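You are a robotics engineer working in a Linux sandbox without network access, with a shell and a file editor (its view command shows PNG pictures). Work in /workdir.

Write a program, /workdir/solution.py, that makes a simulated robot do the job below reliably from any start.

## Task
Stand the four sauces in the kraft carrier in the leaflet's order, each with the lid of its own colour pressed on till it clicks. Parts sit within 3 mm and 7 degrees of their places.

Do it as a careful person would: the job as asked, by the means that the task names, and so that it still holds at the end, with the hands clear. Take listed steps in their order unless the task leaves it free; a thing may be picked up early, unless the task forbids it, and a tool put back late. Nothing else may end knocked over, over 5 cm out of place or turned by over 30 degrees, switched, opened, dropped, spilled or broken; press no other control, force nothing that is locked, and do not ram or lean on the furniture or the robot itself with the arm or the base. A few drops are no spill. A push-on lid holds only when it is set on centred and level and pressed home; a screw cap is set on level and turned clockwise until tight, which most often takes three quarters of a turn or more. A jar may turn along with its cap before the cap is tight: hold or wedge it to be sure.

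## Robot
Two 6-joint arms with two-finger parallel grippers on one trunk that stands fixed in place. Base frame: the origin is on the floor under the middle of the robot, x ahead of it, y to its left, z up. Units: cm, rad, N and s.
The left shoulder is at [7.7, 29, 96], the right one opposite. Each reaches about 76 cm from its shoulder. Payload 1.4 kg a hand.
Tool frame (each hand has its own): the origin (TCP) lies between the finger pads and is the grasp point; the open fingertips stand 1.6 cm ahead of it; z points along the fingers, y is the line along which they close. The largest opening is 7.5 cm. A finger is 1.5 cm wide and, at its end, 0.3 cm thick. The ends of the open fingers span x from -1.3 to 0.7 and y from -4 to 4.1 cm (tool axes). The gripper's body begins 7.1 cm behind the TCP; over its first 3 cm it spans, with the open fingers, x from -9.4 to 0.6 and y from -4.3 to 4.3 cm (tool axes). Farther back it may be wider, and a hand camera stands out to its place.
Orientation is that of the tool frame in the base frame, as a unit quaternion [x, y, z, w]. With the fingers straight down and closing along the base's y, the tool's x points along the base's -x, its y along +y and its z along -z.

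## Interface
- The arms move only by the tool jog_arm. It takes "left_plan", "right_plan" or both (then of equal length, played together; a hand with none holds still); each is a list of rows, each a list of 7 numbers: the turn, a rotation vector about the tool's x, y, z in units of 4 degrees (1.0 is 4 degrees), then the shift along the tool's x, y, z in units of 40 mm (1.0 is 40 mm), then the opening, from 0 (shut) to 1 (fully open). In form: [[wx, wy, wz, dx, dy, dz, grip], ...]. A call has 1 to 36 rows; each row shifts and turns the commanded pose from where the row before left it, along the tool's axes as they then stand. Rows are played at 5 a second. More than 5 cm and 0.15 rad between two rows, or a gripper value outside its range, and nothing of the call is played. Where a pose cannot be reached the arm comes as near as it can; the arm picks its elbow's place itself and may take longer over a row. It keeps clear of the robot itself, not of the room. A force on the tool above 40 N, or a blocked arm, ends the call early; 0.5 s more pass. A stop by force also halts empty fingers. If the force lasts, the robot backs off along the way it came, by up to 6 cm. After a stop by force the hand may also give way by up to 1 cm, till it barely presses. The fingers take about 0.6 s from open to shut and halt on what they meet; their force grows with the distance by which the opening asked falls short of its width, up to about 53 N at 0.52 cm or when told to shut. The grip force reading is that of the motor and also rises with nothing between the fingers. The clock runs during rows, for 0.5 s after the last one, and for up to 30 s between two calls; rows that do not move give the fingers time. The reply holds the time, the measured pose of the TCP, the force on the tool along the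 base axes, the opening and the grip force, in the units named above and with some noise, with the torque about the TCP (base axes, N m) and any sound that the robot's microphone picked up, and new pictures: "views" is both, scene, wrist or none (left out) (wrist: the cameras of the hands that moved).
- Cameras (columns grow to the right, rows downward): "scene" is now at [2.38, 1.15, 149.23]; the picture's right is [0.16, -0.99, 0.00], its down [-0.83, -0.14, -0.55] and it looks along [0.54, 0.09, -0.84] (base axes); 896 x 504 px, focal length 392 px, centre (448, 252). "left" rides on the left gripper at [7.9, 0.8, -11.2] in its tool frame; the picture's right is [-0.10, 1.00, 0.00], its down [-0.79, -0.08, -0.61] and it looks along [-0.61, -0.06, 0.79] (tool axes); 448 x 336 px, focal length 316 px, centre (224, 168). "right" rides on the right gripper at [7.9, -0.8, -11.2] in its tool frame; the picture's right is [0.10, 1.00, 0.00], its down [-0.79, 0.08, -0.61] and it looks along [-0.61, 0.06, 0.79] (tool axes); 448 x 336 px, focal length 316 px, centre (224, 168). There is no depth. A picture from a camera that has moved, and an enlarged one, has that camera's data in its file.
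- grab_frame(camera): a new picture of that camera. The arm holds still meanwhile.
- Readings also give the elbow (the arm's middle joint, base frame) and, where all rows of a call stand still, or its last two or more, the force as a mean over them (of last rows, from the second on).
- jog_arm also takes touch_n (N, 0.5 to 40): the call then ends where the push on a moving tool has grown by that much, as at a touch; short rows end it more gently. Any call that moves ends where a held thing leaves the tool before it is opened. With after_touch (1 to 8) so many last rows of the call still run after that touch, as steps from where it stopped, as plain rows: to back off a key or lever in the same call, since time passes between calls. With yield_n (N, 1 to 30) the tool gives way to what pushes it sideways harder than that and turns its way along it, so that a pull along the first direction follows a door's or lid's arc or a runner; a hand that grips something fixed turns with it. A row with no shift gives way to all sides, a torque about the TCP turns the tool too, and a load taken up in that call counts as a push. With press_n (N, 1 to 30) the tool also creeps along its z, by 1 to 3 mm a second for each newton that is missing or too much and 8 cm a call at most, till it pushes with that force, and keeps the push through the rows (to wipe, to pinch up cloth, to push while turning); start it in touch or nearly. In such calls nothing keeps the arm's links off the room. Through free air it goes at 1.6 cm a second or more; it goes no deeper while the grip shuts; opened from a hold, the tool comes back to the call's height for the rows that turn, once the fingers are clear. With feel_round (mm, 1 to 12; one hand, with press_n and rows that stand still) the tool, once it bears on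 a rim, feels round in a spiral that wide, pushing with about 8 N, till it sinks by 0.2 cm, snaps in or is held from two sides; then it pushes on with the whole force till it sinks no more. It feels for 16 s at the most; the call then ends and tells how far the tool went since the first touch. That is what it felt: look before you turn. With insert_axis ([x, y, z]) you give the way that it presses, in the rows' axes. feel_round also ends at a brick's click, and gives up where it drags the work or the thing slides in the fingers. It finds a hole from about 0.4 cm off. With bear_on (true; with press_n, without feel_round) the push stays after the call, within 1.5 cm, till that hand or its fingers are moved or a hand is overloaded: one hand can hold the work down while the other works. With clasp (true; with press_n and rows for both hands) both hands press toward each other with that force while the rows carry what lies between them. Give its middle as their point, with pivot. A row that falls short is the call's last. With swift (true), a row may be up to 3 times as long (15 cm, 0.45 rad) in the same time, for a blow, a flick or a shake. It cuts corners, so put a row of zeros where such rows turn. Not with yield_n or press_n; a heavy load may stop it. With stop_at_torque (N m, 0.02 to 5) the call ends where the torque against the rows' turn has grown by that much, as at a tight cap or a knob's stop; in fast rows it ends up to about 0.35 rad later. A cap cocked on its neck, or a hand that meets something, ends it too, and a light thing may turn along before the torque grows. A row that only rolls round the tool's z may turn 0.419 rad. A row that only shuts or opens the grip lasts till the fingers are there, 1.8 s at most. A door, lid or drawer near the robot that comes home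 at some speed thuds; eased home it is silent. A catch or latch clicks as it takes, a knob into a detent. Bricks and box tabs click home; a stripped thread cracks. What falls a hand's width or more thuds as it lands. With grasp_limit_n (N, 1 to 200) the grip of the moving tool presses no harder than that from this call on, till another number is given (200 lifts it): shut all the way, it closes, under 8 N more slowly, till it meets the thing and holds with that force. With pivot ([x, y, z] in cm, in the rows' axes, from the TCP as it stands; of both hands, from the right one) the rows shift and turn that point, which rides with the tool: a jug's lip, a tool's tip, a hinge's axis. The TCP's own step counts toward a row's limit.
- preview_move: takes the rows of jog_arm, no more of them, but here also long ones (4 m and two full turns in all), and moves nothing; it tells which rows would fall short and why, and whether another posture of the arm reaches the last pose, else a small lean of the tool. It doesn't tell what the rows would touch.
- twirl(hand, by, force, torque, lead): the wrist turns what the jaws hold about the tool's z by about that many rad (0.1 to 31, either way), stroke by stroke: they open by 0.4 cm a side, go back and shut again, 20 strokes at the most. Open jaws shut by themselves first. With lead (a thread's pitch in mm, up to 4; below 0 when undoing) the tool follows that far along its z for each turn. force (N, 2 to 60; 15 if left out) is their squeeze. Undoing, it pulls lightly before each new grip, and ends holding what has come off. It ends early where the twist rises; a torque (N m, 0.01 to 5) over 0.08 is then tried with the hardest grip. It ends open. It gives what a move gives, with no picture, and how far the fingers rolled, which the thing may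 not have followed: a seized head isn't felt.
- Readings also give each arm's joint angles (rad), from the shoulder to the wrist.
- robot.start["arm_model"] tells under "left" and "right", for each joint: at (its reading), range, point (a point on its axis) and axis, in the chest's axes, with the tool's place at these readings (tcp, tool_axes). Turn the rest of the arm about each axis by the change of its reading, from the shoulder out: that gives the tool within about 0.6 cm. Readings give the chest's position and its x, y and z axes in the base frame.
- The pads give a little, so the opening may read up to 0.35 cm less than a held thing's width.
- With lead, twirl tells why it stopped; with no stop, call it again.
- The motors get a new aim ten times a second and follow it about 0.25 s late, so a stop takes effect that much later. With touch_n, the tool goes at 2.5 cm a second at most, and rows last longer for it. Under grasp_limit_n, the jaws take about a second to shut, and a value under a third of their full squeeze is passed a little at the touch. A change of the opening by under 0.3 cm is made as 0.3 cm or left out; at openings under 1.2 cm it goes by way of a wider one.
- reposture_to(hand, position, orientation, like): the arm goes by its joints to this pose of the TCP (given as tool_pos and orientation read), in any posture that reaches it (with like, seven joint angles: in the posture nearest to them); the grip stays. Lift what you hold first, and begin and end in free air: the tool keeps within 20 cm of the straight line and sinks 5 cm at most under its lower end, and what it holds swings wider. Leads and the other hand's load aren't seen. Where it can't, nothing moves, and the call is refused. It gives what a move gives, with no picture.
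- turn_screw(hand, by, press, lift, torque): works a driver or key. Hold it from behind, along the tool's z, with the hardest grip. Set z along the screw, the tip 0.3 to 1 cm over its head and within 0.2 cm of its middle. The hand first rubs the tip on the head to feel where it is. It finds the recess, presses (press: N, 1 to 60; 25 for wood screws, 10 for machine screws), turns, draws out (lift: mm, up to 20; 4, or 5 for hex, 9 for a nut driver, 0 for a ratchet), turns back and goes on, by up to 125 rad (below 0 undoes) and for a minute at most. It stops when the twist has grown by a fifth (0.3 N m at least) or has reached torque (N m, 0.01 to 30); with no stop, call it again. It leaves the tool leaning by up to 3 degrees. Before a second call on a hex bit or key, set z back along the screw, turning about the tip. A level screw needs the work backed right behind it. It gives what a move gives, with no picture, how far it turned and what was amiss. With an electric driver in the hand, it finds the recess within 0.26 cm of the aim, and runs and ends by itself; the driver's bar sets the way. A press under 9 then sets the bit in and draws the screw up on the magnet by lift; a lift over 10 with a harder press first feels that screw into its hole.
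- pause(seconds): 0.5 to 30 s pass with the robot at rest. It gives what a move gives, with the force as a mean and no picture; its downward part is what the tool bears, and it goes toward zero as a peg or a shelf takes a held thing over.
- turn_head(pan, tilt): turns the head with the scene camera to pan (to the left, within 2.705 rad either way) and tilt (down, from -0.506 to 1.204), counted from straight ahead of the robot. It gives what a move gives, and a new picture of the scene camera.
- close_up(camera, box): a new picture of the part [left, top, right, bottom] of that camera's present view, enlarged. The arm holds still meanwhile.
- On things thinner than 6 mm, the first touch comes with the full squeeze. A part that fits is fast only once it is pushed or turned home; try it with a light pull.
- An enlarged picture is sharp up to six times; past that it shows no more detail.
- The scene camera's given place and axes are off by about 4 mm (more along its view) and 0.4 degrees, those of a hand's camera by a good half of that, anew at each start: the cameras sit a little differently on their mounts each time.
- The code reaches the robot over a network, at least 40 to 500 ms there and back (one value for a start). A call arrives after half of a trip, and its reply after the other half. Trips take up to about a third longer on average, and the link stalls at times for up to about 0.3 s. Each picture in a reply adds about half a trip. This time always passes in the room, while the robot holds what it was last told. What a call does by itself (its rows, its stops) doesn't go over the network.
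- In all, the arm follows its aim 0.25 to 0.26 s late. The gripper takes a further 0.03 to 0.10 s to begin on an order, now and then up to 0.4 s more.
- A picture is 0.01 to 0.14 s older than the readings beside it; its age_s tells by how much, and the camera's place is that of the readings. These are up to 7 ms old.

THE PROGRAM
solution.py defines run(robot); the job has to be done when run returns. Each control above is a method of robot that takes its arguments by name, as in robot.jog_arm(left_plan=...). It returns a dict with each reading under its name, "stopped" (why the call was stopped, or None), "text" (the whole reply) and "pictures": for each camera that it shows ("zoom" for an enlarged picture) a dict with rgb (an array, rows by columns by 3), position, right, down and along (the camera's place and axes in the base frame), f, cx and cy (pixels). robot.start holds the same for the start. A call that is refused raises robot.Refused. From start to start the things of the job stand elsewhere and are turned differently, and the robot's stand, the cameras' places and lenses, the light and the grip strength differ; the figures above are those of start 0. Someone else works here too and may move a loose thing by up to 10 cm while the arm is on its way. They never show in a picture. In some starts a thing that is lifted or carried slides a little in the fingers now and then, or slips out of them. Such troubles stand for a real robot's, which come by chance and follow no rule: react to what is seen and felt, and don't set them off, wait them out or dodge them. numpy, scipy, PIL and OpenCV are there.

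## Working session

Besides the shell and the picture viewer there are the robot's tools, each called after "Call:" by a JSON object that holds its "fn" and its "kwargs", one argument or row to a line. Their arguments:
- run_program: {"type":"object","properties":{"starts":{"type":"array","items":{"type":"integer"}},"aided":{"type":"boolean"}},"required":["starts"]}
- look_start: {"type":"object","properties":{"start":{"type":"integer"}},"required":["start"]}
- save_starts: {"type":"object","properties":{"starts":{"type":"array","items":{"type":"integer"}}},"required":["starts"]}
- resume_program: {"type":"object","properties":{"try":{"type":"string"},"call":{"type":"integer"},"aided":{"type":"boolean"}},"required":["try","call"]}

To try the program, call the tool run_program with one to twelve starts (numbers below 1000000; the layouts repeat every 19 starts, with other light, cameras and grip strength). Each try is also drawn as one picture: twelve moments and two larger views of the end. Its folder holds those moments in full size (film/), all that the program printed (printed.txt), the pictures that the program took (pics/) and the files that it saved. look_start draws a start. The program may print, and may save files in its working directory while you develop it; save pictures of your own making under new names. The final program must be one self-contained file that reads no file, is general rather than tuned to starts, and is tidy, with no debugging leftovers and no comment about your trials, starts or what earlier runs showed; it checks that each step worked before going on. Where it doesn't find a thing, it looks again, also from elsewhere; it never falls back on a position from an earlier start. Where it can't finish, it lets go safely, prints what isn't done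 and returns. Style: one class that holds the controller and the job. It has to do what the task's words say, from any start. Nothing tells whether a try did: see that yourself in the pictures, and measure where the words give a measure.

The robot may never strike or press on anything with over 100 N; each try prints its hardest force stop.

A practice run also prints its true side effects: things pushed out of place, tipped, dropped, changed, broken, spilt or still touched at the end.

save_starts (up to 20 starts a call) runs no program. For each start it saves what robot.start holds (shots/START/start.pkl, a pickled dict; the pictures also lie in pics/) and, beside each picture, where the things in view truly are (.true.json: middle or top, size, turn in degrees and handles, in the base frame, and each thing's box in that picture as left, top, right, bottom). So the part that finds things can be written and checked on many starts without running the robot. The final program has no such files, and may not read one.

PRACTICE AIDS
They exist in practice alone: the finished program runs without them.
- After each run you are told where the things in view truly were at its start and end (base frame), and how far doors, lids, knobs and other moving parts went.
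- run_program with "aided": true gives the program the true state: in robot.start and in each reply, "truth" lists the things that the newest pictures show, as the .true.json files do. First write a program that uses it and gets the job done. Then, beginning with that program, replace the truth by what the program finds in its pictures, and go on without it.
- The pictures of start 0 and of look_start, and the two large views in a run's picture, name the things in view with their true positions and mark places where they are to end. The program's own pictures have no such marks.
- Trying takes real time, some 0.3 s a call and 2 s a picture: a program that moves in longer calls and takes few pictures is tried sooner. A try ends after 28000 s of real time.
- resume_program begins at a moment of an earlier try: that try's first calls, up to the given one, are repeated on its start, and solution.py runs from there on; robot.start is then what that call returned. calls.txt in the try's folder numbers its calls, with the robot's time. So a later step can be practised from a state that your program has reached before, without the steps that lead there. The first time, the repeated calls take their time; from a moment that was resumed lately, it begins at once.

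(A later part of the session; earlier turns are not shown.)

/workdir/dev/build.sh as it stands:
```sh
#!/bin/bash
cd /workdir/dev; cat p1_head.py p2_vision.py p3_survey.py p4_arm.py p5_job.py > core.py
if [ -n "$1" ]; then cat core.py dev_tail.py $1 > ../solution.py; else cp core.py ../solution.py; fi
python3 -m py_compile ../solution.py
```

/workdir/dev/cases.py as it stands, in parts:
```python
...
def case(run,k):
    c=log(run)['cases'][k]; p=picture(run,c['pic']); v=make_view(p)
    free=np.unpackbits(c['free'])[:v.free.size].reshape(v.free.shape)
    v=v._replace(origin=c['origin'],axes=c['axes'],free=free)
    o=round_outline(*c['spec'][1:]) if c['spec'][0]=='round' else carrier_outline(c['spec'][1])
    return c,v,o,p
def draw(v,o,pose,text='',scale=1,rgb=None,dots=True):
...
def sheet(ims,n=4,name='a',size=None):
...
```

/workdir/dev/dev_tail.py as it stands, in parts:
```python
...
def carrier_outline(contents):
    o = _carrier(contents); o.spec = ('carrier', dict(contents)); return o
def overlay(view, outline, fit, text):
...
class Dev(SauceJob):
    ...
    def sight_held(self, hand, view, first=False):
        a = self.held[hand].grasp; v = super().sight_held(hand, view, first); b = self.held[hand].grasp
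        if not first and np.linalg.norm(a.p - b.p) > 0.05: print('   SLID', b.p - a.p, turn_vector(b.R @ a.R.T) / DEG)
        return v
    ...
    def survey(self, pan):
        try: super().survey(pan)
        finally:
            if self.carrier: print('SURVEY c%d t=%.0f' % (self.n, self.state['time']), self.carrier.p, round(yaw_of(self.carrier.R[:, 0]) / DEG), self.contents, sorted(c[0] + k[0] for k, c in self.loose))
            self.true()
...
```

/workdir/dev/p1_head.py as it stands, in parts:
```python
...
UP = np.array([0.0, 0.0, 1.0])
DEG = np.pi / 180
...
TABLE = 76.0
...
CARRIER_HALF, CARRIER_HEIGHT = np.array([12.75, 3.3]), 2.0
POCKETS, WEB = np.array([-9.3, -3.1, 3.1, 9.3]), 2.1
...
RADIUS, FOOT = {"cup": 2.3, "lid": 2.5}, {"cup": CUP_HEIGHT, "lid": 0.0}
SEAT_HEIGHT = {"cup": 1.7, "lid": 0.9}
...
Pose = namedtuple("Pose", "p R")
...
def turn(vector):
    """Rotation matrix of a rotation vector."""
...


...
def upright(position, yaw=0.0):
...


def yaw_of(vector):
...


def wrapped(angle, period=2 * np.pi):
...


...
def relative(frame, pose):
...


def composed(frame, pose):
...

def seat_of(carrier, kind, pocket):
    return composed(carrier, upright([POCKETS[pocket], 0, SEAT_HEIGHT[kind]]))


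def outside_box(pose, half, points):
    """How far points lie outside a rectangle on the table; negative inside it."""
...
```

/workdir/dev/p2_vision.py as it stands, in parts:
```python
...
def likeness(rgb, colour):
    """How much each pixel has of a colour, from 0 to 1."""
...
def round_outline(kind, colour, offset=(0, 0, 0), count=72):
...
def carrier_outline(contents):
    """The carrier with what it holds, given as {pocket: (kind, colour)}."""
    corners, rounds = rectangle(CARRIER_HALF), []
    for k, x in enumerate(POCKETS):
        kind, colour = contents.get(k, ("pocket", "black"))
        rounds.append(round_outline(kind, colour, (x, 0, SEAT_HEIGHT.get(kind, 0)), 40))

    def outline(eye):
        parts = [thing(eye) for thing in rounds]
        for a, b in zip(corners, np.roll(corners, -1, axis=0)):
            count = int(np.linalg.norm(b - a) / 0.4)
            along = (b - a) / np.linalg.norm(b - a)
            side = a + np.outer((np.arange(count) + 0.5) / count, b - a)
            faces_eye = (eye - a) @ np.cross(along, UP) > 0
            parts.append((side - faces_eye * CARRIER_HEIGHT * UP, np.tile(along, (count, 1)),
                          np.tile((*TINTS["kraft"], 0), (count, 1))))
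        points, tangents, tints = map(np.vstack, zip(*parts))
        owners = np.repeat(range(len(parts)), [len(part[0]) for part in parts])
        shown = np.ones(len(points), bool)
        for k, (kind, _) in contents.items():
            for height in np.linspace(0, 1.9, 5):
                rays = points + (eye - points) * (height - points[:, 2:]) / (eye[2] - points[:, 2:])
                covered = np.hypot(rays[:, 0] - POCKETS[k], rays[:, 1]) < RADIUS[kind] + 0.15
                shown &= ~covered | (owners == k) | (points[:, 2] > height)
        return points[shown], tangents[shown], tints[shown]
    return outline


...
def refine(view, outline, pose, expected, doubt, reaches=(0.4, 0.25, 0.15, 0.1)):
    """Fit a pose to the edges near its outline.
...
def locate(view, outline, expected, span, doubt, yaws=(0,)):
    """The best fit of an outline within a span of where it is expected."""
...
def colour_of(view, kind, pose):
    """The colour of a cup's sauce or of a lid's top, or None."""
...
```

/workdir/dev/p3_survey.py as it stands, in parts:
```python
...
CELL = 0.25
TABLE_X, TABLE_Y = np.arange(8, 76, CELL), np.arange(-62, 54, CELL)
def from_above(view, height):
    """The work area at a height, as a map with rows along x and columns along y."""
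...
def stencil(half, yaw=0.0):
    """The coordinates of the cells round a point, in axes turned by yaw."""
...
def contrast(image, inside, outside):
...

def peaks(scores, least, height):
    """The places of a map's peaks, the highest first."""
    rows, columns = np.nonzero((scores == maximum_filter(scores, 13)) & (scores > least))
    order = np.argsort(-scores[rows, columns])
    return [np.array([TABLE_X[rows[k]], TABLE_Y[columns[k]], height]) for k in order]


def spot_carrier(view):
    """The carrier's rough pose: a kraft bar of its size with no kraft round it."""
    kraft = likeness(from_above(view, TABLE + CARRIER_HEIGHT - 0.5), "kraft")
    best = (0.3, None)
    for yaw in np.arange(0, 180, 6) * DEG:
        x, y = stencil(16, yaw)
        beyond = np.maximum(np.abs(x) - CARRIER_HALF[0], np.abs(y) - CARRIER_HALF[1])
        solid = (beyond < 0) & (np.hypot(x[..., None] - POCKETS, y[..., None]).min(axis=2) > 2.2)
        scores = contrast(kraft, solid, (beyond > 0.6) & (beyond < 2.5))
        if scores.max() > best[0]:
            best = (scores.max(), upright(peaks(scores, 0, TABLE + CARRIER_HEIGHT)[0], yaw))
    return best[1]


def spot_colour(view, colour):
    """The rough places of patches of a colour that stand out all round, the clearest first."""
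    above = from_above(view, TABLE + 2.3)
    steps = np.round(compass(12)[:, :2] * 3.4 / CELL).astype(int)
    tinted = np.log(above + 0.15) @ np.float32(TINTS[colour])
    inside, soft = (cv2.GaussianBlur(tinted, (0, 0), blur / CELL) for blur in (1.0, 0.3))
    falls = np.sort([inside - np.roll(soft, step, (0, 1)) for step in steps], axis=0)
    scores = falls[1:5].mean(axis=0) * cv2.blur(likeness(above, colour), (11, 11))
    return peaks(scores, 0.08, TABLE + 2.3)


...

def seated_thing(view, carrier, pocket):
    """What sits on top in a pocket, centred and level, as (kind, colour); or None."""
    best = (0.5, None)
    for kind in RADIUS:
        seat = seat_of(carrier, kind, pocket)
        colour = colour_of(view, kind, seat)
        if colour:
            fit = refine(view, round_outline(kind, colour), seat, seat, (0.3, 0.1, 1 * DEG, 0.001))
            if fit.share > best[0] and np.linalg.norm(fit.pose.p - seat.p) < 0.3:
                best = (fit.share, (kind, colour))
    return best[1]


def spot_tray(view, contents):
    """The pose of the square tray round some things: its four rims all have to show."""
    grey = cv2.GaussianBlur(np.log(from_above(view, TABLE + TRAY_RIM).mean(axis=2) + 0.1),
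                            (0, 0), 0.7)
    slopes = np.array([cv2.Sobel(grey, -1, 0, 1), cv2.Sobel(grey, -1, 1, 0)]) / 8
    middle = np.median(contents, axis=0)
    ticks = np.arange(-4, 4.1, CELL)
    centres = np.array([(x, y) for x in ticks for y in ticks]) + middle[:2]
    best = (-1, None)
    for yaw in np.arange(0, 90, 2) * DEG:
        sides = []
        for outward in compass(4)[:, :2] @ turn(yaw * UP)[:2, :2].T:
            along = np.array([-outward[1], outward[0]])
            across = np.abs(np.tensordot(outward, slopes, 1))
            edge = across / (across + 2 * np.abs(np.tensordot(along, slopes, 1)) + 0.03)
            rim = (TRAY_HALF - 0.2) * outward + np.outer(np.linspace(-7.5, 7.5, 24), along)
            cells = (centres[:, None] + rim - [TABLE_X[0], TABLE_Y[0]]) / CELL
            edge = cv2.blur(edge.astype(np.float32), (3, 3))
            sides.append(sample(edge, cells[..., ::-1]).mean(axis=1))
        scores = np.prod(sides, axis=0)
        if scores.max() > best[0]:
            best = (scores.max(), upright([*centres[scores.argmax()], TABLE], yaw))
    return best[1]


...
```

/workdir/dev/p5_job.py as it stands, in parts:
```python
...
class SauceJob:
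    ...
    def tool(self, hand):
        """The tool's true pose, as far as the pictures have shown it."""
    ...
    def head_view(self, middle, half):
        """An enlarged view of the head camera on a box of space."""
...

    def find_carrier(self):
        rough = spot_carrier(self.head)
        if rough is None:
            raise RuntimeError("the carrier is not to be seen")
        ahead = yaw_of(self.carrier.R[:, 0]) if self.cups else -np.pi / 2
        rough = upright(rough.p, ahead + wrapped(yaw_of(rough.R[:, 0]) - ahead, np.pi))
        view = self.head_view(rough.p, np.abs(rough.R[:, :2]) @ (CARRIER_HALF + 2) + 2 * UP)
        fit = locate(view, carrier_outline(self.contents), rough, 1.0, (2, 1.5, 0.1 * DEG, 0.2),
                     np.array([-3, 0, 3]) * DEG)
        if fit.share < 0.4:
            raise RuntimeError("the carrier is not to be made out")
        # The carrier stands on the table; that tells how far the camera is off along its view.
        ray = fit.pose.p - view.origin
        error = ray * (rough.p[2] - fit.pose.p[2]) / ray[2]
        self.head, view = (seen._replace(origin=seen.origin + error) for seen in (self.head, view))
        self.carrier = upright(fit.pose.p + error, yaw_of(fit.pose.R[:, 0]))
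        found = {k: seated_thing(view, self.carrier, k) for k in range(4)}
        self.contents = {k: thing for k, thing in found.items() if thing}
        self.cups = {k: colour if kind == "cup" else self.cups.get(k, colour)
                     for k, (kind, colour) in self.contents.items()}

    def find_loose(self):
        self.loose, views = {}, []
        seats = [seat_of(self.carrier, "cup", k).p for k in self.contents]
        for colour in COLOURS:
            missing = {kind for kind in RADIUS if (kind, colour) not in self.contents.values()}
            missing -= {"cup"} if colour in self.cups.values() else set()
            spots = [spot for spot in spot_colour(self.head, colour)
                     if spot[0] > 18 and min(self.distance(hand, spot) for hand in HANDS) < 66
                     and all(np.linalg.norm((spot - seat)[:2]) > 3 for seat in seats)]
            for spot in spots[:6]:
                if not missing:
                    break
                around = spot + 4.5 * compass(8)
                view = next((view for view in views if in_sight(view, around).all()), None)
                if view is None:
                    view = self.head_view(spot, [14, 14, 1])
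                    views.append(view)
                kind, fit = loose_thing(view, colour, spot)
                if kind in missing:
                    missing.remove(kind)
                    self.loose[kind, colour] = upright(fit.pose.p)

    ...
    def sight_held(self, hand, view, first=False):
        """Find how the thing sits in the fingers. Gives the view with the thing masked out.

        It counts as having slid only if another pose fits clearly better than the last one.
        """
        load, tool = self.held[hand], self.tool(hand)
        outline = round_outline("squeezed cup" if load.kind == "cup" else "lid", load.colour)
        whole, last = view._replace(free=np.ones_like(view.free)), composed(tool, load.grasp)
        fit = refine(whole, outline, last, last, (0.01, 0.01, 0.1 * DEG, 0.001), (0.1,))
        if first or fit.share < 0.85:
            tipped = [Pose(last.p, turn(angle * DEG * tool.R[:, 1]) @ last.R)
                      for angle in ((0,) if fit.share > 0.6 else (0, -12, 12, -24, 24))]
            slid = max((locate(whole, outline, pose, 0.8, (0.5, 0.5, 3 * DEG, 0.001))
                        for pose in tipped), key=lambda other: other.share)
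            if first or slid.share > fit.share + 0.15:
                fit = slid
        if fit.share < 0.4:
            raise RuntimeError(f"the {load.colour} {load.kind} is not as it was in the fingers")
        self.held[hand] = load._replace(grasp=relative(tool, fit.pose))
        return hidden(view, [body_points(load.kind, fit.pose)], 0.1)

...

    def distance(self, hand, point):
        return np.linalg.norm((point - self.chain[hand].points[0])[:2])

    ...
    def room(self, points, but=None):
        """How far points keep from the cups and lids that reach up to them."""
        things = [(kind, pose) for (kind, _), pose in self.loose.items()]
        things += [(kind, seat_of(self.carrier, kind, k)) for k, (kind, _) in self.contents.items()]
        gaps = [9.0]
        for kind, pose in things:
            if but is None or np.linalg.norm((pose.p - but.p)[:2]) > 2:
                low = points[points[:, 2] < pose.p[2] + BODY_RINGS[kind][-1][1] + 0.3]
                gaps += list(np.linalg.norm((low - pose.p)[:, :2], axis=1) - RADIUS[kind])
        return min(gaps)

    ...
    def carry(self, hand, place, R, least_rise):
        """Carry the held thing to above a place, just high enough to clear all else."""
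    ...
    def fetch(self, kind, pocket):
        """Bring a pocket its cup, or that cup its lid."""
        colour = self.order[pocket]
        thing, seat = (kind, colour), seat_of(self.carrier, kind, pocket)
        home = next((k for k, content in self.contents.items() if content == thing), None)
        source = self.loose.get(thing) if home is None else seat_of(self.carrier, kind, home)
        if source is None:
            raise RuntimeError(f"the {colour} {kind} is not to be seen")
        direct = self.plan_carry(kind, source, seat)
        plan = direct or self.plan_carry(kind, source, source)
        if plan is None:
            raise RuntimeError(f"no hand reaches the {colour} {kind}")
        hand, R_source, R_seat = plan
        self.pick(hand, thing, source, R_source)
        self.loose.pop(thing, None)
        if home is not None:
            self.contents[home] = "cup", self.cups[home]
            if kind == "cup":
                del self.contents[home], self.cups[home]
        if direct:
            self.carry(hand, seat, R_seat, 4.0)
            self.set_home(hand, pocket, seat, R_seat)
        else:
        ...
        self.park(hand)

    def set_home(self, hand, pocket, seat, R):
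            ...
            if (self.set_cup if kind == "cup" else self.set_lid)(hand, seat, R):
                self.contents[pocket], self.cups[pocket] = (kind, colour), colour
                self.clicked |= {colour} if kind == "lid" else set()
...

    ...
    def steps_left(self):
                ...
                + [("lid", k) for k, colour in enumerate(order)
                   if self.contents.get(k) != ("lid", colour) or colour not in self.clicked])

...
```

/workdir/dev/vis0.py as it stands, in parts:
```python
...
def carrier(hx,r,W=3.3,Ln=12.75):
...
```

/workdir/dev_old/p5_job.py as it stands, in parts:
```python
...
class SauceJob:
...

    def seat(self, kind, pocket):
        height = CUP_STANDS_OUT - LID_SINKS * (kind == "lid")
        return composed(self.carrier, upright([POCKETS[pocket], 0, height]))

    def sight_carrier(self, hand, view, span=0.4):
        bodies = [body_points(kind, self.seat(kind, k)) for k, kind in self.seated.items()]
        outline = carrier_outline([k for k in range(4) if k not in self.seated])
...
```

```bash
cd /workdir/dev && python3 - <<'EOF'
def sub(f,a,b):
    s=open(f).read(); assert s.count(a)==1,(f,a,s.count(a)); open(f,'w').write(s.replace(a,b))
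sub('p1_head.py','Load = ','Seated = namedtuple("Seated", "kind colour shift")\nLoad = ')
sub('p1_head.py','''

def seat_of(carrier, kind, pocket):
    return composed(carrier, upright([POCKETS[pocket], 0, SEAT_HEIGHT[kind]]))
''','''
def seat_of(carrier, kind, pocket, shift=(0, 0)):
    return composed(carrier, upright([POCKETS[pocket] + shift[0], shift[1], SEAT_HEIGHT[kind]]))
''')
sub('p2_vision.py','''{pocket: (kind, colour)}''','''{pocket: Seated}''')
sub('p2_vision.py','''        kind, colour = contents.get(k, ("pocket", "black"))
        rounds.append(round_outline(kind, colour, (x, 0, SEAT_HEIGHT.get(kind, 0)), 40))
''','''        kind, colour, (dx, dy) = contents.get(k, ("pocket", "black", (0, 0)))
        rounds.append(round_outline(kind, colour, (x + dx, dy, SEAT_HEIGHT.get(kind, 0)), 40))
''')
sub('p2_vision.py','for k, (kind, _) in contents.items():','for k, (kind, _, _) in contents.items():')
s=open('p3_survey.py').read()
a=s.index('def spot_carrier'); b=s.index('def spot_colour')
s=s[:a]+'''def spot_carrier(view):
    """Rough poses of kraft bars of the carrier's size with no kraft round them, the best first."""
    kraft = likeness(from_above(view, TABLE + CARRIER_HEIGHT - 0.5), "kraft")
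    yaws, scores = np.arange(0, 180, 6) * DEG, []
    for yaw in yaws:
        x, y = stencil(16, yaw)
        beyond = np.maximum(np.abs(x) - CARRIER_HALF[0], np.abs(y) - CARRIER_HALF[1])
        solid = (beyond < 0) & (np.hypot(x[..., None] - POCKETS, y[..., None]).min(axis=2) > 2.2)
        scores.append(contrast(kraft, solid, (beyond > 0.6) & (beyond < 2.5)))
    best = np.argmax(scores, axis=0)
    return [upright([TABLE_X[row], TABLE_Y[column], TABLE + CARRIER_HEIGHT], yaws[best[row, column]])
            for row, column in peaks(np.max(scores, axis=0), 0.2, 12)]


'''+s[b:]
a=s.index('def peaks'); b=s.index('def spot_carrier')
s=s[:a]+'''def peaks(scores, least, apart):
    """The cells of a map's peaks, the highest first."""
    tops = (scores == maximum_filter(scores, int(apart / CELL) + 1)) & (scores > least)
    return np.argwhere(tops)[np.argsort(-scores[tops])]


'''+s[b:]
s=s.replace('    return peaks(scores, 0.08, TABLE + 2.3)','''    return [np.array([TABLE_X[row], TABLE_Y[column], TABLE + 2.3])
            for row, column in peaks(scores, 0.08, 3)]''')
a=s.index('def seated_thing'); b=s.index('def spot_tray')
s=s[:a]+'''def seated_thing(view, carrier, pocket):
    """What sits on top in a pocket, centred and level, or None."""
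    best = (0.42, None)
    for kind in RADIUS:
        seat = seat_of(carrier, kind, pocket)
        colour = colour_of(view, kind, seat)
        if colour:
            fit = refine(view, round_outline(kind, colour), seat, seat, (0.3, 0.05, DEG, 0.001))
            shift = relative(seat, fit.pose).p[:2]
            if fit.share > best[0] and np.linalg.norm(shift) < 0.3:
                best = (fit.share, Seated(kind, colour, tuple(shift)))
    return best[1]


'''+s[b:]
open('p3_survey.py','w').write(s)

s=open('p5_job.py').read()
a=s.index('    def find_carrier'); b=s.index('        # The carrier stands on the table')
s=s[:a]+'''    def find_carrier(self):
        ahead = yaw_of(self.carrier.R[:, 0]) if self.cups else -np.pi / 2
        for rough in ([self.carrier] if self.cups else []) + spot_carrier(self.head)[:4]:
            rough = upright(rough.p, ahead + wrapped(yaw_of(rough.R[:, 0]) - ahead, np.pi))
            view = self.head_view(rough.p, np.abs(rough.R[:, :2]) @ (CARRIER_HALF + 2) + 2 * UP)
            fit = locate(view, carrier_outline(self.contents), rough, 1.0, (2, 1.5, 0.1 * DEG, 0.2),
                         np.array([-3, 0, 3]) * DEG)
            if fit.share > 0.5:
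                break
        else:
            raise RuntimeError("the carrier is not to be seen")
'''+s[b:]
s=s.replace('''                     for k, (kind, colour) in self.contents.items()}''','''                     for k, (kind, colour, _) in self.contents.items()}''')
s=s.replace('''            missing = {kind for kind in RADIUS if (kind, colour) not in self.contents.values()}
''','''            missing = set(RADIUS) - {there.kind for there in self.contents.values()
                                     if there.colour == colour}
''')
s=s.replace('''        fit = refine(whole, outline, last, last, (0.01, 0.01, 0.1 * DEG, 0.001), (0.1,))
        if first or fit.share < 0.85:
            tipped = [Pose(last.p, turn(angle * DEG * tool.R[:, 1]) @ last.R)
                      for angle in ((0,) if fit.share > 0.6 else (0, -12, 12, -24, 24))]''','''        fit = refine(whole, outline, last, last, (0.1, 0.1, 1.5 * DEG, 0.001), (0.15, 0.1))
        if first or fit.share < 0.7:
            tipped = [Pose(last.p, turn(angle * DEG * tool.R[:, 1]) @ last.R)
                      for angle in ((0,) if first else (0, -12, 12, -24, 24))]''')
s=s.replace('''        things += [(kind, seat_of(self.carrier, kind, k)) for k, (kind, _) in self.contents.items()]''','''        things += [(there.kind, self.seat(there.kind, k)) for k, there in self.contents.items()]''')
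s=s.replace('''    def distance(self, hand, point):''','''    def seat(self, kind, pocket):
        """Where a cup sits in a pocket, or a lid on that cup."""
        there = self.contents.get(pocket)
        return seat_of(self.carrier, kind, pocket, there.shift if there else (0, 0))

    def distance(self, hand, point):''')
s=s.replace('''        thing, seat = (kind, colour), seat_of(self.carrier, kind, pocket)
        home = next((k for k, content in self.contents.items() if content == thing), None)
        source = self.loose.get(thing) if home is None else seat_of(self.carrier, kind, home)''','''        thing, seat = (kind, colour), self.seat(kind, pocket)
        home = next((k for k, there in self.contents.items() if there[:2] == thing), None)
        source = self.loose.get(thing) if home is None else self.seat(kind, home)''')
s=s.replace('''self.contents[home] = "cup", self.cups[home]''','''self.contents[home] = self.contents[home]._replace(kind="cup", colour=self.cups[home])''')
s=s.replace('''self.carry(hand, seat, R_seat, 4.0)''','''self.carry(hand, seat, R_seat, 4.0 if kind == "cup" else 5.5)''')
s=s.replace('''                self.contents[pocket], self.cups[pocket] = (kind, colour), colour''','''                self.contents[pocket], self.cups[pocket] = Seated(kind, colour, (0, 0)), colour''')
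s=s.replace('''if self.contents.get(k) != ("lid", colour) or''','''if self.contents.get(k, ())[:2] != ("lid", colour) or''')
open('p5_job.py','w').write(s)
sub('dev_tail.py',"self.contents, sorted(","' '.join(f'{k}:{t.colour[0]}{t.kind[0]}({t.shift[0]:.2f},{t.shift[1]:.2f})' for k, t in self.contents.items()), sorted(")
sub('dev_tail.py',"o.spec = ('carrier', dict(contents))","o.spec = ('carrier', {k: tuple(t) for k, t in contents.items()})")
sub('dev_tail.py',"if not first and np.linalg.norm(a.p - b.p) > 0.05","if not first and np.linalg.norm(a.p - b.p) > 0.15")
sub('cases.py',"carrier_outline(c['spec'][1])","carrier_outline({k:Seated(*(tuple(t)+((0,0),))[:3]) for k,t in c['spec'][1].items()})")
EOF
./build.sh e6.py; grep -B6 -A3 "Trouble" ../runs/011_start0/printed.txt | cut -c1-250 | tail -12
cat > rep.sh <<'EOF'
#!/bin/bash
cd /workdir/runs; for d in $1_start*; do echo "== $d  snaps $(grep -c "'snap'" $d/printed.txt) $(grep -o 't=[0-9]*' $d/printed.txt | tail -1)"; grep -E "Trouble|!!|Error|press False|SLID |LEFT \[\(|PLAN none|not done" $d/printed.txt | grep -v "{'heard': 'snap'}" | cut -c1-${2:-170}; grep TRUE $d/printed.txt | tail -1 | sed 's/ | /\n/g' | grep -vE "z(78.0|79.4) t[01]$" ; done
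EOF
chmod +x rep.sh
```

```text
   grip right 6.21 None -> 6.2 0.0
   drive 258 dq [ 0  7 -2 -3  0  0] dp [ 0.03  0.02 -0.24]
   drive 259 dq [ 1 19 -3 -6  0 -4] dp [ 0.24 -0.13 -0.36]
 [272] find_carrier c261 share 0.66 seen 1.00 dp [-0.23  0.13  0.56] dw [ 0.06 -0.01 -2.05]
SURVEY c261 t=401 [39.31 -0.12 78.  ] -92 {0: ('lid', 'red'), 1: ('cup', 'yellow'), 2: ('lid', 'green'), 3: ('lid', 'black')} []
   TRUE carrier [39.1, 0.1, 77.0] -92.0 0 yellow_cup 0.10,-0.00,z78.0 t0 | green_cup 0.11,-0.09,z78.0 t0 | black_cup 0.01,-0.08,z78.0 t0 | red_lid 0.09,0.08,z79.4 t0 | yellow_lid 0.10,-0.00,z79.4 t0 | green_lid 0.11,-0.09,z79.4 t0 | black_lid 0.01,-0
Trouble: the yellow lid is not to be seen
   drive 262 dq [-1  6 -2  0 -1  7] dp [ 0.06 -0.   -0.08]
   drive 263 dq [-6  8 -4  1 -6 -4] dp [ 0.05 -0.09 -0.07]
 [273] find_carrier c265 share 0.58 seen 1.00 dp [-0.17  0.1   0.56] dw [ 0.05 -0.01 -2.02]
```

Call:
{"fn": "run_program", "kwargs": {
  "starts": [2,3,4,5,8,9],
  "aided": true
}}

```text
start 2: the program ran to its end; ended at 507 s after 325 calls; force stops 0; side effects: none; picture: runs/012_start2/film.png
truly, at the start (base frame, cm): kraft cup carrier middle [44.8, 3.2, 77.0], turned -3.0 degrees; red chilli sauce portion middle [41.3, 24.2, 78.1], turned -85.0 degrees; yellow mustard sauce portion middle [33.4, 23.4, 78.1], turned -85.0 degrees; green herb sauce portion middle [40.6, 32.1, 78.1], turned -85.0 degrees; black soy sauce portion middle [32.6, 31.4, 78.1], turned -85.0 degrees; red sauce lid middle [48.9, -23.5, 76.9], turned -94.0 degrees; yellow sauce lid middle [40.4, -30.9, 76.9], turned -94.0 degrees; green sauce lid middle [48.3, -31.5, 76.9], turned -94.0 degrees; black sauce lid middle [41.0, -22.9, 76.9], turned -94.0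 degrees; white cup tray middle [37.0, 27.8, 76.4], turned -85.0 degrees; grey lid tray middle [44.7, -27.2, 76.4], turned -94.0 degrees
truly, at the end (base frame, cm): kraft cup carrier middle [38.9, 2.2, 77.0], turned -3.0 degrees; green herb sauce portion middle [41.9, 2.0, 78.0], turned -128.0 degrees; black soy sauce portion middle [48.1, 1.6, 78.0], turned -121.0 degrees; red sauce lid middle [29.6, 2.6, 79.4], turned -63.0 degrees; yellow sauce lid middle [35.8, 2.3, 79.4], turned -58.0 degrees; green sauce lid middle [41.9, 2.0, 79.4], turned -49.0 degrees; black sauce lid middle [48.1, 1.6, 79.4], turned -52.0 degrees; scalloped lunch box right front flap middle [27.2, -58.7, 89.9], turned to 82.6 degrees (shut 0.0, open 90.0); scalloped lunch box front wall middle [36.3, -55.2, 91.3], turned to 71.9 degrees (shut 0.0, open 90.0); scalloped lunch box right wall middle [26.5, -62.9, 84.5], turned to 69.4 degrees (shut 0.0, open 90.0); scalloped lunch box left front flap middle [45.6, -57.9, 90.0], turned to 82.5 degrees (shut 0.0, open 90.0); white cup tray middle [37.0, 27.8, 76.4], turned -85.0 degrees; scalloped lunch box left wall middle [46.8, -62.1, 84.5], turned to 69.0 degrees (shut 0.0, open 90.0); grey lid tray middle [45.7, -28.2, 76.4], turned -93.0 degrees; rubber stamp middle [60.5, -49.5, 79.9], turned -82.0 degrees
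truly, parts that move: scalloped lunch box right front flap turns from 0 (shut) to 90 (open) degrees: 82.6 at the start, 82.6 to 82.6 on the way, 82.6 at the end; scalloped lunch box front wall turns from 0 (shut) to 90 (open) degrees: 71.9 at the start, 71.9 to 71.9 on the way, 71.9 at the end; scalloped lunch box right wall turns from 0 (shut) to 90 (open) degrees: 69.4 at the start, 69.4 to 69.4 on the way, 69.4 at the end; scalloped lunch box left front flap turns from 0 (shut) to 90 (open) degrees: 82.5 at the start, 82.5 to 82.5 on the way, 82.5 at the end; scalloped lunch box left wall turns from 0 (shut) to 90 (open) degrees: 69 at the start, 69 to 69 on the way, 69 at the end; scalloped lunch box back wall turns from 0 (shut) to 90 (open) degrees: 57.3 at the start, 57.3 to 57.3 on the way, 57.3 at the end; order box back wall turns from 0 (shut) to 90 (open) degrees: 90.7 at the start, 90.7 to 90.7 on the way, 90.7 at the end

start 3: the program ran to its end; ended at 393 s after 257 calls; force stops 0; side effects: none; picture: runs/012_start3/film.png
truly, at the start (base frame, cm): kraft cup carrier middle [40.1, -10.4, 77.0], turned 1.0 degrees; red chilli sauce portion middle [43.4, 8.5, 78.1], turned -80.0 degrees; yellow mustard sauce portion middle [35.5, 7.2, 78.1], turned -80.0 degrees; green herb sauce portion middle [41.1, 14.7, 78.1], turned 88.0 degrees; black soy sauce portion middle [34.1, 15.0, 78.1], turned -80.0 degrees; red sauce lid middle [50.4, -39.2, 76.9], turned -108.0 degrees; yellow sauce lid middle [40.3, -44.3, 76.9], turned -108.0 degrees; green sauce lid middle [47.9, -46.8, 76.9], turned -108.0 degrees; black sauce lid middle [42.8, -36.7, 76.9], turned -108.0 degrees; scalloped lunch box front wall middle [36.3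, -70.2, 91.3], turned to 71.9 degrees (shut 0.0, open 90.0); white cup tray middle [38.8, 11.8, 76.4], turned -80.0 degrees; scalloped lunch box left front flap middle [45.6, -72.9, 90.0], turned to 82.5 degrees (shut 0.0, open 90.0); grey lid tray middle [45.4, -41.8, 76.4], turned -108.0 degrees; scalloped lunch box left wall middle [46.8, -77.1, 84.5], turned to 69.0 degrees (shut 0.0, open 90.0)
truly, at the end (base frame, cm): kraft cup carrier middle [37.7, -10.4, 77.0], turned 31.0 degrees; red chilli sauce portion middle [45.6, -5.6, 78.0], turned -95.0 degrees; green herb sauce portion middle [35.0, -12.0, 78.0], turned 98.0 degrees; black soy sauce portion middle [29.7, -15.3, 78.0], turned -159.0 degrees; red sauce lid middle [45.6, -5.6, 79.4], turned -70.0 degrees; yellow sauce lid middle [40.3, -8.9, 79.4], turned -56.0 degrees; green sauce lid middle [35.0, -12.0, 79.4], turned -56.0 degrees; black sauce lid middle [29.7, -15.3, 79.4], turned -68.0 degrees; scalloped lunch box front wall middle [36.3, -70.2, 91.3], turned to 71.9 degrees (shut 0.0, open 90.0); grey lid tray middle [45.4, -41.9, 76.4], turned -108.0 degrees; scalloped lunch box right wall middle [26.4, -77.9, 84.5], turned to 69.4 degrees (shut 0.0, open 90.0); scalloped lunch box middle [36.5, -75.3, 82.0], turned -178.0 degrees; white cup tray middle [38.8, 11.8, 76.4], turned -80.0 degrees
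truly, parts that move: scalloped lunch box front wall turns from 0 (shut) to 90 (open) degrees: 71.9 at the start, 71.9 to 71.9 on the way, 71.9 at the end; scalloped lunch box left front flap turns from 0 (shut) to 90 (open) degrees: 82.5 at the start, 82.5 to 82.5 on the way, 82.5 at the end; scalloped lunch box left wall turns from 0 (shut) to 90 (open) degrees: 69 at the start, 69 to 69 on the way, 69 at the end; sixth folded box blank right back flap turns from 0 (shut) to 90 (open) degrees: -0.3 at the start, -0.3 to -0.3 on the way, -0.3 at the end; seventh folded box blank right back flap turns from 0 (shut) to 90 (open) degrees: -0.1 at the start, -0.1 to -0.1 on the way, -0.1 at the end; scalloped lunch box right front flap turns from 0 (shut) to 90 (open) degrees: 82.6 at the start, 82.6 to 82.6 on the way, 82.6 at the end; scalloped lunch box right wall turns from 0 (shut) to 90 (open) degrees: 69.4 at the start, 69.4 to 69.4 on the way, 69.4 at the end; box blank right back flap turns from 0 (shut) to 90 (open) degrees: 0 at the start, 0 to 0 on the way, 0 at the end

start 4: the program ran to its end; ended at 406 s after 272 calls; force stops 0; side effects: none; picture: runs/012_start4/film.png
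truly, at the start (base frame, cm): kraft cup carrier middle [43.9, 4.8, 77.0], turned -151.0 degrees; red chilli sauce portion middle [37.1, 30.5, 78.1], turned -86.0 degrees; yellow mustard sauce portion middle [29.2, 30.0, 78.1], turned -86.0 degrees; green herb sauce portion middle [36.6, 38.5, 78.1], turned -86.0 degrees; black soy sauce portion middle [28.6, 38.0, 78.1], turned -86.0 degrees; red sauce lid middle [46.1, -17.7, 76.9], turned -87.0 degrees; yellow sauce lid middle [38.6, -26.2, 76.9], turned -87.0 degrees; black sauce lid middle [38.1, -18.2, 76.9], turned -87.0 degrees; white cup tray middle [32.9, 34.2, 76.4], turned -86.0 degrees; grey lid tray middle [42.4, -22.0, 76.4], turned -87.0 degrees; scalloped lunch box front wall middle [31.3, -50.2, 91.3], turned to 71.9 degrees (shut 0.0, open 90.0)
truly, at the end (base frame, cm): kraft cup carrier middle [38.1, 0.1, 77.0], turned -153.0 degrees; red chilli sauce portion middle [46.3, 4.3, 78.0], turned -117.0 degrees; yellow mustard sauce portion middle [40.9, 1.4, 78.0], turned -97.0 degrees; green herb sauce portion middle [35.4, -1.4, 78.0], turned -95.0 degrees; black soy sauce portion middle [29.8, -4.1, 78.0], turned -116.0 degrees; red sauce lid middle [46.3, 4.3, 79.4], turned -61.0 degrees; yellow sauce lid middle [40.9, 1.4, 79.4], turned -48.0 degrees; green sauce lid middle [35.4, -1.4, 79.4], turned -45.0 degrees; black sauce lid middle [29.8, -4.1, 79.4], turned -56.0 degrees; scalloped lunch box front wall middle [31.3, -50.2, 91.3], turned to 71.9 degrees (shut 0.0, open 90.0); scalloped lunch box right front flap middle [22.2, -53.7, 89.9], turned to 82.6 degrees (shut 0.0, open 90.0); scalloped lunch box left front flap middle [40.6, -52.9, 90.0], turned to 82.5 degrees (shut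 0.0, open 90.0); scalloped lunch box right wall middle [21.5, -57.9, 84.5], turned to 69.4 degrees (shut 0.0, open 90.0); scalloped lunch box left wall middle [41.8, -57.1, 84.5], turned to 69.0 degrees (shut 0.0, open 90.0); white cup tray middle [32.9, 34.2, 76.4], turned -86.0 degrees; scalloped lunch box back wall middle [31.9, -65.4, 77.0], turned to 57.3 degrees (shut 0.0, open 90.0)
truly, parts that move: scalloped lunch box front wall turns from 0 (shut) to 90 (open) degrees: 71.9 at the start, 71.9 to 71.9 on the way, 71.9 at the end; scalloped lunch box right skirt turns from 0 (shut) to 90 (open) degrees: 72.9 at the start, 72.9 to 72.9 on the way, 72.9 at the end; scalloped lunch box lid turns from 90 (shut) to -30 (open) degrees: -23.1 at the start, -23.1 to -23.1 on the way, -23.1 at the end; scalloped lunch box right front flap turns from 0 (shut) to 90 (open) degrees: 82.6 at the start, 82.6 to 82.6 on the way, 82.6 at the end; scalloped lunch box right wall turns from 0 (shut) to 90 (open) degrees: 69.4 at the start, 69.4 to 69.4 on the way, 69.4 at the end; scalloped lunch box back wall turns from 0 (shut) to 90 (open) degrees: 57.3 at the start, 57.3 to 57.3 on the way, 57.3 at the end; scalloped lunch box left front flap turns from 0 (shut) to 90 (open) degrees: 82.5 at the start, 82.5 to 82.5 on the way, 82.5 at the end; scalloped lunch box left wall turns from 0 (shut) to 90 (open) degrees: 69 at the start, 69 to 69 on the way, 69 at the end

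start 5: the program ran to its end; ended at 309 s after 145 calls; force stops 0; side effects: none; picture: runs/012_start5/film.png
truly, at the start (base frame, cm): kraft cup carrier middle [55.9, -5.2, 77.0], turned -49.0 degrees; red chilli sauce portion middle [47.6, 15.8, 78.1], turned -131.0 degrees; yellow mustard sauce portion middle [37.7, 19.8, 78.1], turned -96.0 degrees; green herb sauce portion middle [46.5, 26.9, 78.1], turned -96.0 degrees; black soy sauce portion middle [38.5, 27.7, 78.1], turned -96.0 degrees; red sauce lid middle [53.4, -25.3, 76.9], turned -94.0 degrees; yellow sauce lid middle [44.8, -32.7, 76.9], turned -94.0 degrees; green sauce lid middle [52.8, -33.3, 76.9], turned -94.0 degrees; black sauce lid middle [45.4, -24.7, 76.9], turned -94.0 degrees; scalloped lunch box right front flap middle [32.2, -63.7, 89.9], turned to 82.6 degrees (shut 0.0, open 90.0); scalloped lunch box front wall middle [41.3, -60.2, 91.3], turned to 71.9 degrees (shut 0.0, open 90.0); scalloped lunch box right wall middle [31.5, -67.9, 84.5], turned to 69.4 degrees (shut 0.0, open 90.0); white cup tray middle [42.1, 23.3, 76.4], turned -96.0 degrees; scalloped lunch box left front flap middle [50.6, -62.9, 90.0], turned to 82.5 degrees (shut 0.0, open 90.0); scalloped lunch box left wall middle [51.8, -67.1, 84.5], turned to 69.0 degrees (shut 0.0, open 90.0); grey lid tray middle [49.1, -29.0, 76.4], turned -94.0 degrees
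truly, at the end (base frame, cm): kraft cup carrier middle [35.9, -0.2, 77.0], turned -63.0 degrees; red chilli sauce portion middle [46.4, 15.9, 78.1], turned -126.0 degrees; yellow mustard sauce portion middle [37.7, 19.7, 78.1], turned -96.0 degrees; green herb sauce portion middle [46.5, 26.7, 78.1], turned -96.0 degrees; black soy sauce portion middle [38.5, 27.6, 78.1], turned -96.0 degrees; red sauce lid middle [53.4, -25.3, 76.9], turned -94.0 degrees; yellow sauce lid middle [44.8, -32.7, 76.9], turned -94.0 degrees; green sauce lid middle [52.8, -33.3, 76.9], turned -94.0 degrees; black sauce lid middle [45.4, -24.7, 76.9], turned -94.0 degrees; scalloped lunch box right front flap middle [32.2, -63.7, 89.9], turned to 82.6 degrees (shut 0.0, open 90.0); scalloped lunch box front wall middle [41.3, -60.2, 91.3], turned to 71.9 degrees (shut 0.0, open 90.0); scalloped lunch box right wall middle [31.5, -67.9, 84.5], turned to 69.4 degrees (shut 0.0, open 90.0); scalloped lunch box left front flap middle [50.6, -62.9, 90.0], turned to 82.5 degrees (shut 0.0, open 90.0); white cup tray middle [42.1, 23.2, 76.4], turned -96.0 degrees; grey lid tray middle [49.1, -29.0, 76.4], turned -94.0 degrees; scalloped lunch box left wall middle [51.8, -67.1, 84.5], turned to 69.0 degrees (shut 0.0, open 90.0)
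truly, parts that move: scalloped lunch box right front flap turns from 0 (shut) to 90 (open) degrees: 82.6 at the start, 82.6 to 82.6 on the way, 82.6 at the end; scalloped lunch box front wall turns from 0 (shut) to 90 (open) degrees: 71.9 at the start, 71.9 to 71.9 on the way, 71.9 at the end; scalloped lunch box right wall turns from 0 (shut) to 90 (open) degrees: 69.4 at the start, 69.4 to 69.4 on the way, 69.4 at the end; scalloped lunch box left front flap turns from 0 (shut) to 90 (open) degrees: 82.5 at the start, 82.5 to 82.5 on the way, 82.5 at the end; scalloped lunch box left wall turns from 0 (shut) to 90 (open) degrees: 69 at the start, 69 to 69 on the way, 69 at the end

start 8: the program ran to its end; ended at 462 s after 268 calls; force stops 0; side effects: none; picture: runs/012_start8/film.png
truly, at the start (base frame, cm): kraft cup carrier middle [41.8, 1.2, 77.0], turned -167.0 degrees; red chilli sauce portion middle [40.5, 22.7, 78.1], turned 17.0 degrees; yellow mustard sauce portion middle [30.4, 21.7, 78.1], turned -94.0 degrees; green herb sauce portion middle [38.8, 29.2, 78.1], turned -94.0 degrees; black soy sauce portion middle [30.9, 29.7, 78.1], turned -94.0 degrees; red sauce lid middle [45.1, -23.2, 76.9], turned -100.0 degrees; yellow sauce lid middle [35.8, -29.7, 76.9], turned -100.0 degrees; green sauce lid middle [43.6, -31.1, 76.9], turned -100.0 degrees; black sauce lid middle [37.2, -21.8, 76.9], turned -100.0 degrees; white cup tray middle [34.6, 25.5, 76.4], turned -94.0 degrees; grey lid tray middle [40.4, -26.4, 76.4], turned -100.0 degrees
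truly, at the end (base frame, cm): kraft cup carrier middle [39.0, -1.7, 77.0], turned -168.0 degrees; red chilli sauce portion middle [48.0, 0.3, 78.0], turned 8.0 degrees; yellow mustard sauce portion middle [42.1, -1.1, 78.0], turned -104.0 degrees; green herb sauce portion middle [36.0, -2.4, 78.0], turned -125.0 degrees; black soy sauce portion middle [30.0, -3.6, 78.0], turned -118.0 degrees; red sauce lid middle [48.0, 0.3, 79.4], turned -72.0 degrees; yellow sauce lid middle [42.1, -1.1, 79.4], turned -63.0 degrees; green sauce lid middle [36.0, -2.4, 79.4], turned -55.0 degrees; black sauce lid middle [30.0, -3.6, 79.4], turned -66.0 degrees; scalloped lunch box front wall middle [31.3, -55.2, 91.3], turned to 71.9 degrees (shut 0.0, open 90.0); scalloped lunch box right front flap middle [22.2, -58.7, 89.9], turned to 82.6 degrees (shut 0.0, open 90.0); scalloped lunch box left front flap middle [40.7, -57.9, 90.0], turned to 82.5 degrees (shut 0.0, open 90.0); scalloped lunch box right wall middle [21.5, -62.9, 84.5], turned to 69.4 degrees (shut 0.0, open 90.0); scalloped lunch box left wall middle [41.8, -62.1, 84.5], turned to 69.0 degrees (shut 0.0, open 90.0); white cup tray middle [34.6, 25.5, 76.4], turned -94.0 degrees; grey lid tray middle [41.3, -25.7, 76.4], turned -101.0 degrees
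truly, parts that move: scalloped lunch box right front flap turns from 0 (shut) to 90 (open) degrees: 82.6 at the start, 82.6 to 82.6 on the way, 82.6 at the end; scalloped lunch box right wall turns from 0 (shut) to 90 (open) degrees: 69.4 at the start, 69.4 to 69.4 on the way, 69.4 at the end; scalloped lunch box back wall turns from 0 (shut) to 90 (open) degrees: 57.3 at the start, 57.3 to 57.3 on the way, 57.3 at the end; scalloped lunch box front wall turns from 0 (shut) to 90 (open) degrees: 71.9 at the start, 71.9 to 71.9 on the way, 71.9 at the end; box blank right back flap turns from 0 (shut) to 90 (open) degrees: 0 at the start, 0 to 0 on the way, 0 at the end; order box back wall turns from 0 (shut) to 90 (open) degrees: 90.7 at the start, 90.7 to 90.7 on the way, 90.7 at the end; scalloped lunch box left front flap turns from 0 (shut) to 90 (open) degrees: 82.5 at the start, 82.5 to 82.5 on the way, 82.5 at the end; scalloped lunch box left wall turns from 0 (shut) to 90 (open) degrees: 69 at the start, 69 to 69 on the way, 69 at the end

start 9: the program ran to its end; ended at 433 s after 247 calls; force stops 0; side effects: none; picture: runs/012_start9/film.png
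truly, at the start (base frame, cm): kraft cup carrier middle [35.9, -9.0, 77.0], turned -17.0 degrees; red chilli sauce portion middle [37.3, 13.1, 78.1], turned -99.0 degrees; yellow mustard sauce portion middle [29.4, 14.4, 78.1], turned -99.0 degrees; green herb sauce portion middle [38.6, 21.0, 78.1], turned -99.0 degrees; black soy sauce portion middle [30.7, 22.3, 78.1], turned -99.0 degrees; red sauce lid middle [44.0, -32.6, 76.9], turned -93.0 degrees; yellow sauce lid middle [35.7, -40.2, 76.9], turned -93.0 degrees; green sauce lid middle [43.7, -40.6, 76.9], turned -93.0 degrees; black sauce lid middle [36.0, -32.2, 76.9], turned -93.0 degrees; grey lid tray middle [39.9, -36.4, 76.4], turned -93.0 degrees; white cup tray middle [34.0, 17.7, 76.4], turned -99.0 degrees; rubber stamp middle [55.5, -59.5, 79.9], turned -82.0 degrees
truly, at the end (base frame, cm): kraft cup carrier middle [35.4, -0.8, 77.0], turned -17.0 degrees; green herb sauce portion middle [38.5, -1.7, 78.0], turned -124.0 degrees; black soy sauce portion middle [44.3, -3.5, 78.0], turned -118.0 degrees; red sauce lid middle [26.5, 2.0, 79.4], turned -71.0 degrees; yellow sauce lid middle [32.4, 0.1, 79.4], turned -58.0 degrees; green sauce lid middle [38.5, -1.7, 79.4], turned -54.0 degrees; black sauce lid middle [44.3, -3.5, 79.4], turned -73.0 degrees; scalloped lunch box front wall middle [31.3, -65.2, 91.3], turned to 71.9 degrees (shut 0.0, open 90.0); grey lid tray middle [40.0, -36.1, 76.4], turned -93.0 degrees; white cup tray middle [34.0, 17.7, 76.4], turned -99.0 degrees; rubber stamp middle [55.5, -59.5, 79.9], turned -82.0 degrees
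truly, parts that move: scalloped lunch box front wall turns from 0 (shut) to 90 (open) degrees: 71.9 at the start, 71.9 to 71.9 on the way, 71.9 at the end; scalloped lunch box right front flap turns from 0 (shut) to 90 (open) degrees: 82.6 at the start, 82.6 to 82.6 on the way, 82.6 at the end; scalloped lunch box right wall turns from 0 (shut) to 90 (open) degrees: 69.4 at the start, 69.4 to 69.4 on the way, 69.4 at the end; box blank right back flap turns from 0 (shut) to 90 (open) degrees: 0 at the start, 0 to 0 on the way, 0 at the end; fourth folded box blank left back flap turns from 0 (shut) to 90 (open) degrees: 0.5 at the start, 0.5 to 0.5 on the way, 0.5 at the end; sixth folded box blank right skirt turns from 0 (shut) to 90 (open) degrees: 0.2 at the start, 0.2 to 0.2 on the way, 0.2 at the end; order box back wall turns from 0 (shut) to 90 (open) degrees: 90.7 at the start, 90.7 to 90.7 on the way, 90.7 at the end
```

```bash
cd /workdir/dev && ./rep.sh 012
```

```text
== 012_start2  snaps 4 t=506
   press False [(6, 4, 2), (6, 5, 5), (1, 0, 6), (2, 0, 10), (2, 3, 12), (1, 0, 16), (1, 1, 15), (0, -1, 19), (1, 0, 21), (-2, -3, 23), (-3, -2, -2)]
   SLID [-0.34 -0.04 -0.05] [  1.8  -24.37  -0.94]
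Trouble: a pose is out of reach
Trouble: the black lid is not where it was
== 012_start3  snaps 4 t=392
Trouble: the green cup is not to be seen
== 012_start4  snaps 4 t=405
Trouble: the green cup is not where it was
== 012_start5  snaps 0 t=260
Trouble: the carrier has been moved
Trouble: the carrier has been moved
Trouble: the carrier has been moved
Trouble: the carrier has been moved
Trouble: the carrier has been moved
LEFT [('cup', 0), ('cup', 1), ('cup', 2), ('cup', 3), ('lid', 0), ('lid', 1), ('lid', 2), ('lid', 3)]
   TRUE carrier [35.9, -0.2, 77.0] -63.0 0 
== 012_start8  snaps 4 t=461
== 012_start9  snaps 4 t=432
```

```bash
cd /workdir/runs && grep -vE "drive" 012_start5/printed.txt | sed -n 8,34p | cut -c1-170; grep -B2 "Trouble" 012_start5/printed.txt | grep sight_c | cut -c1-120
```

```text
   nudge 5 [-0.61  0.51  1.66] -> [-0.03  0.09  1.5 ]
 [22] sight_carrier c20 share 0.88 seen 0.71 dp [-0.07  0.11 -0.15] dw [-0.08  0.21  0.16]
   grip left 0 10 -> 6.49 9.5
   grip left 8.2 None -> 7.5 0.1
 [23] find_carrier c27 share 0.87 seen 1.00 dp [ 0.24  0.2  -0.48] dw [-0.03 -0.01  2.74]
SURVEY c32 t=57 [36.27 -0.29 78.  ] -63  ['bc', 'bl', 'gc', 'gl', 'rc', 'rl', 'yc', 'yl']
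   TRUE carrier [35.9, -0.2, 77.0] -63.0 0 
PLAN cup left lean 10 [0, 0] [47.81 15.58 80.15] [32.08  8.01 79.7 ]
 [44] sight_thing c34 share 0.99 seen 1.00 dp [-0.55 -0.18  0.12] dw [ 0.17 -0.37  0.  ]
 [45] sight_thing c36 share 0.94 seen 1.00 dp [-0.04 -0.06  0.04] dw [-0.29  0.09 -0.  ]
   nudge 0 [0.01 0.16 2.3 ] -> [0.01 0.16 2.3 ]
 [46] sight_thing c38 share 0.78 seen 1.00 dp [-0.09 -0.02 -0.05] dw [-0.29  0.12 -0.  ]
   grip left 0 10 -> 4.35 7.9
 [47] slid c40 share 0.78 seen 1.00 dp [-0.14 -0.18  0.07] dw [ 1.24 -1.99  0.  ]
 [48] sight_carrier c43 share 0.26 seen 0.35 dp [ 0.06 -0.7   0.58] dw [0.44 0.31 0.35]
 [49] sight_carrier c43 share 0.82 seen 0.43 dp [ 0.78 -0.32  0.87] dw [-1.19 -0.18  5.53]
Trouble: the carrier has been moved
   grip left 5.6499999999999995 None -> 5.64 0.1
 [50] find_carrier c52 share 0.83 seen 1.00 dp [ 0.41  0.13 -0.56] dw [-0.03 -0.01  2.69]
SURVEY c55 t=108 [36.14 -0.11 78.  ] -63  ['bc', 'bl', 'gc', 'gl', 'rc', 'rl', 'yc', 'yl']
   TRUE carrier [35.9, -0.2, 77.0] -63.0 0 
PLAN cup left lean 10 [0, 0] [47.46 15.89 80.08] [31.97  8.2  79.7 ]
 [69] sight_thing c57 share 0.97 seen 1.00 dp [-0.53 -0.5   0.22] dw [-0.11 -0.16 -0.  ]
 [70] sight_thing c59 share 0.90 seen 1.00 dp [-0.05  0.    0.01] dw [-0.13 -0.02 -0.  ]
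   nudge 0 [0.16 0.03 2.25] -> [0.16 0.03 2.25]
 [71] sight_thing c61 share 0.78 seen 1.00 dp [-0.11  0.01 -0.02] dw [-0.24  0.11 -0.  ]
   grip left 0 10 -> 4.33 7.9
 [48] sight_carrier c43 share 0.26 seen 0.35 dp [ 0.06 -0.7   0.58] dw [0.44 0.31 0.35]
 [49] sight_carrier c43 share 0.82 seen 0.43 dp [ 0.78 -0.32  0.87] dw [-1.19 -0.18  5.53]
 [73] sight_carrier c66 share 0.28 seen 0.34 dp [ 0.25 -0.66  0.25] dw [0.59 0.5  0.78]
 [74] sight_carrier c66 share 0.74 seen 0.42 dp [ 0.9  -0.27  0.71] dw [-1.28 -0.4   5.46]
 [98] sight_carrier c89 share 0.27 seen 0.37 dp [ 0.28 -0.67  0.28] dw [0.25 0.36 1.4 ]
 [99] sight_carrier c89 share 0.79 seen 0.42 dp [ 0.81 -0.32  0.69] dw [-1.09 -0.35  5.45]
 [123] sight_carrier c114 share 0.25 seen 0.35 dp [ 0.32 -0.59  0.31] dw [0.33 0.32 1.13]
 [124] sight_carrier c114 share 0.74 seen 0.41 dp [ 0.92 -0.22  0.73] dw [-1.09 -0.83  5.6 ]
 [146] sight_carrier c137 share 0.25 seen 0.34 dp [ 0.28 -0.63  0.39] dw [0.22 0.01 0.77]
 [147] sight_carrier c137 share 0.79 seen 0.41 dp [ 0.95 -0.28  0.66] dw [-0.9  -1.09  5.67]
```

```bash
cd /workdir/dev && cat > t27.py <<'EOF'
from cases import *
ims=[]
for run,k in [('012_start5',49),('012_start5',74)]:
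    c,v,o,p=case(run,k); f=Pose(*c['fit'][0]); ims.append(draw(v,o,f,'%.2f'%c['fit'][1]))
    for st in (-6.2,6.2):
        q=composed(f,upright([st,0,0])); g=refine(v,o,q,q,c['doubt']); ims.append(draw(v,o,g.pose,'%.2f %.2f'%g[1:]))
sheet(ims,3)
EOF
python3 t27.py
```

```text
(no output)
```

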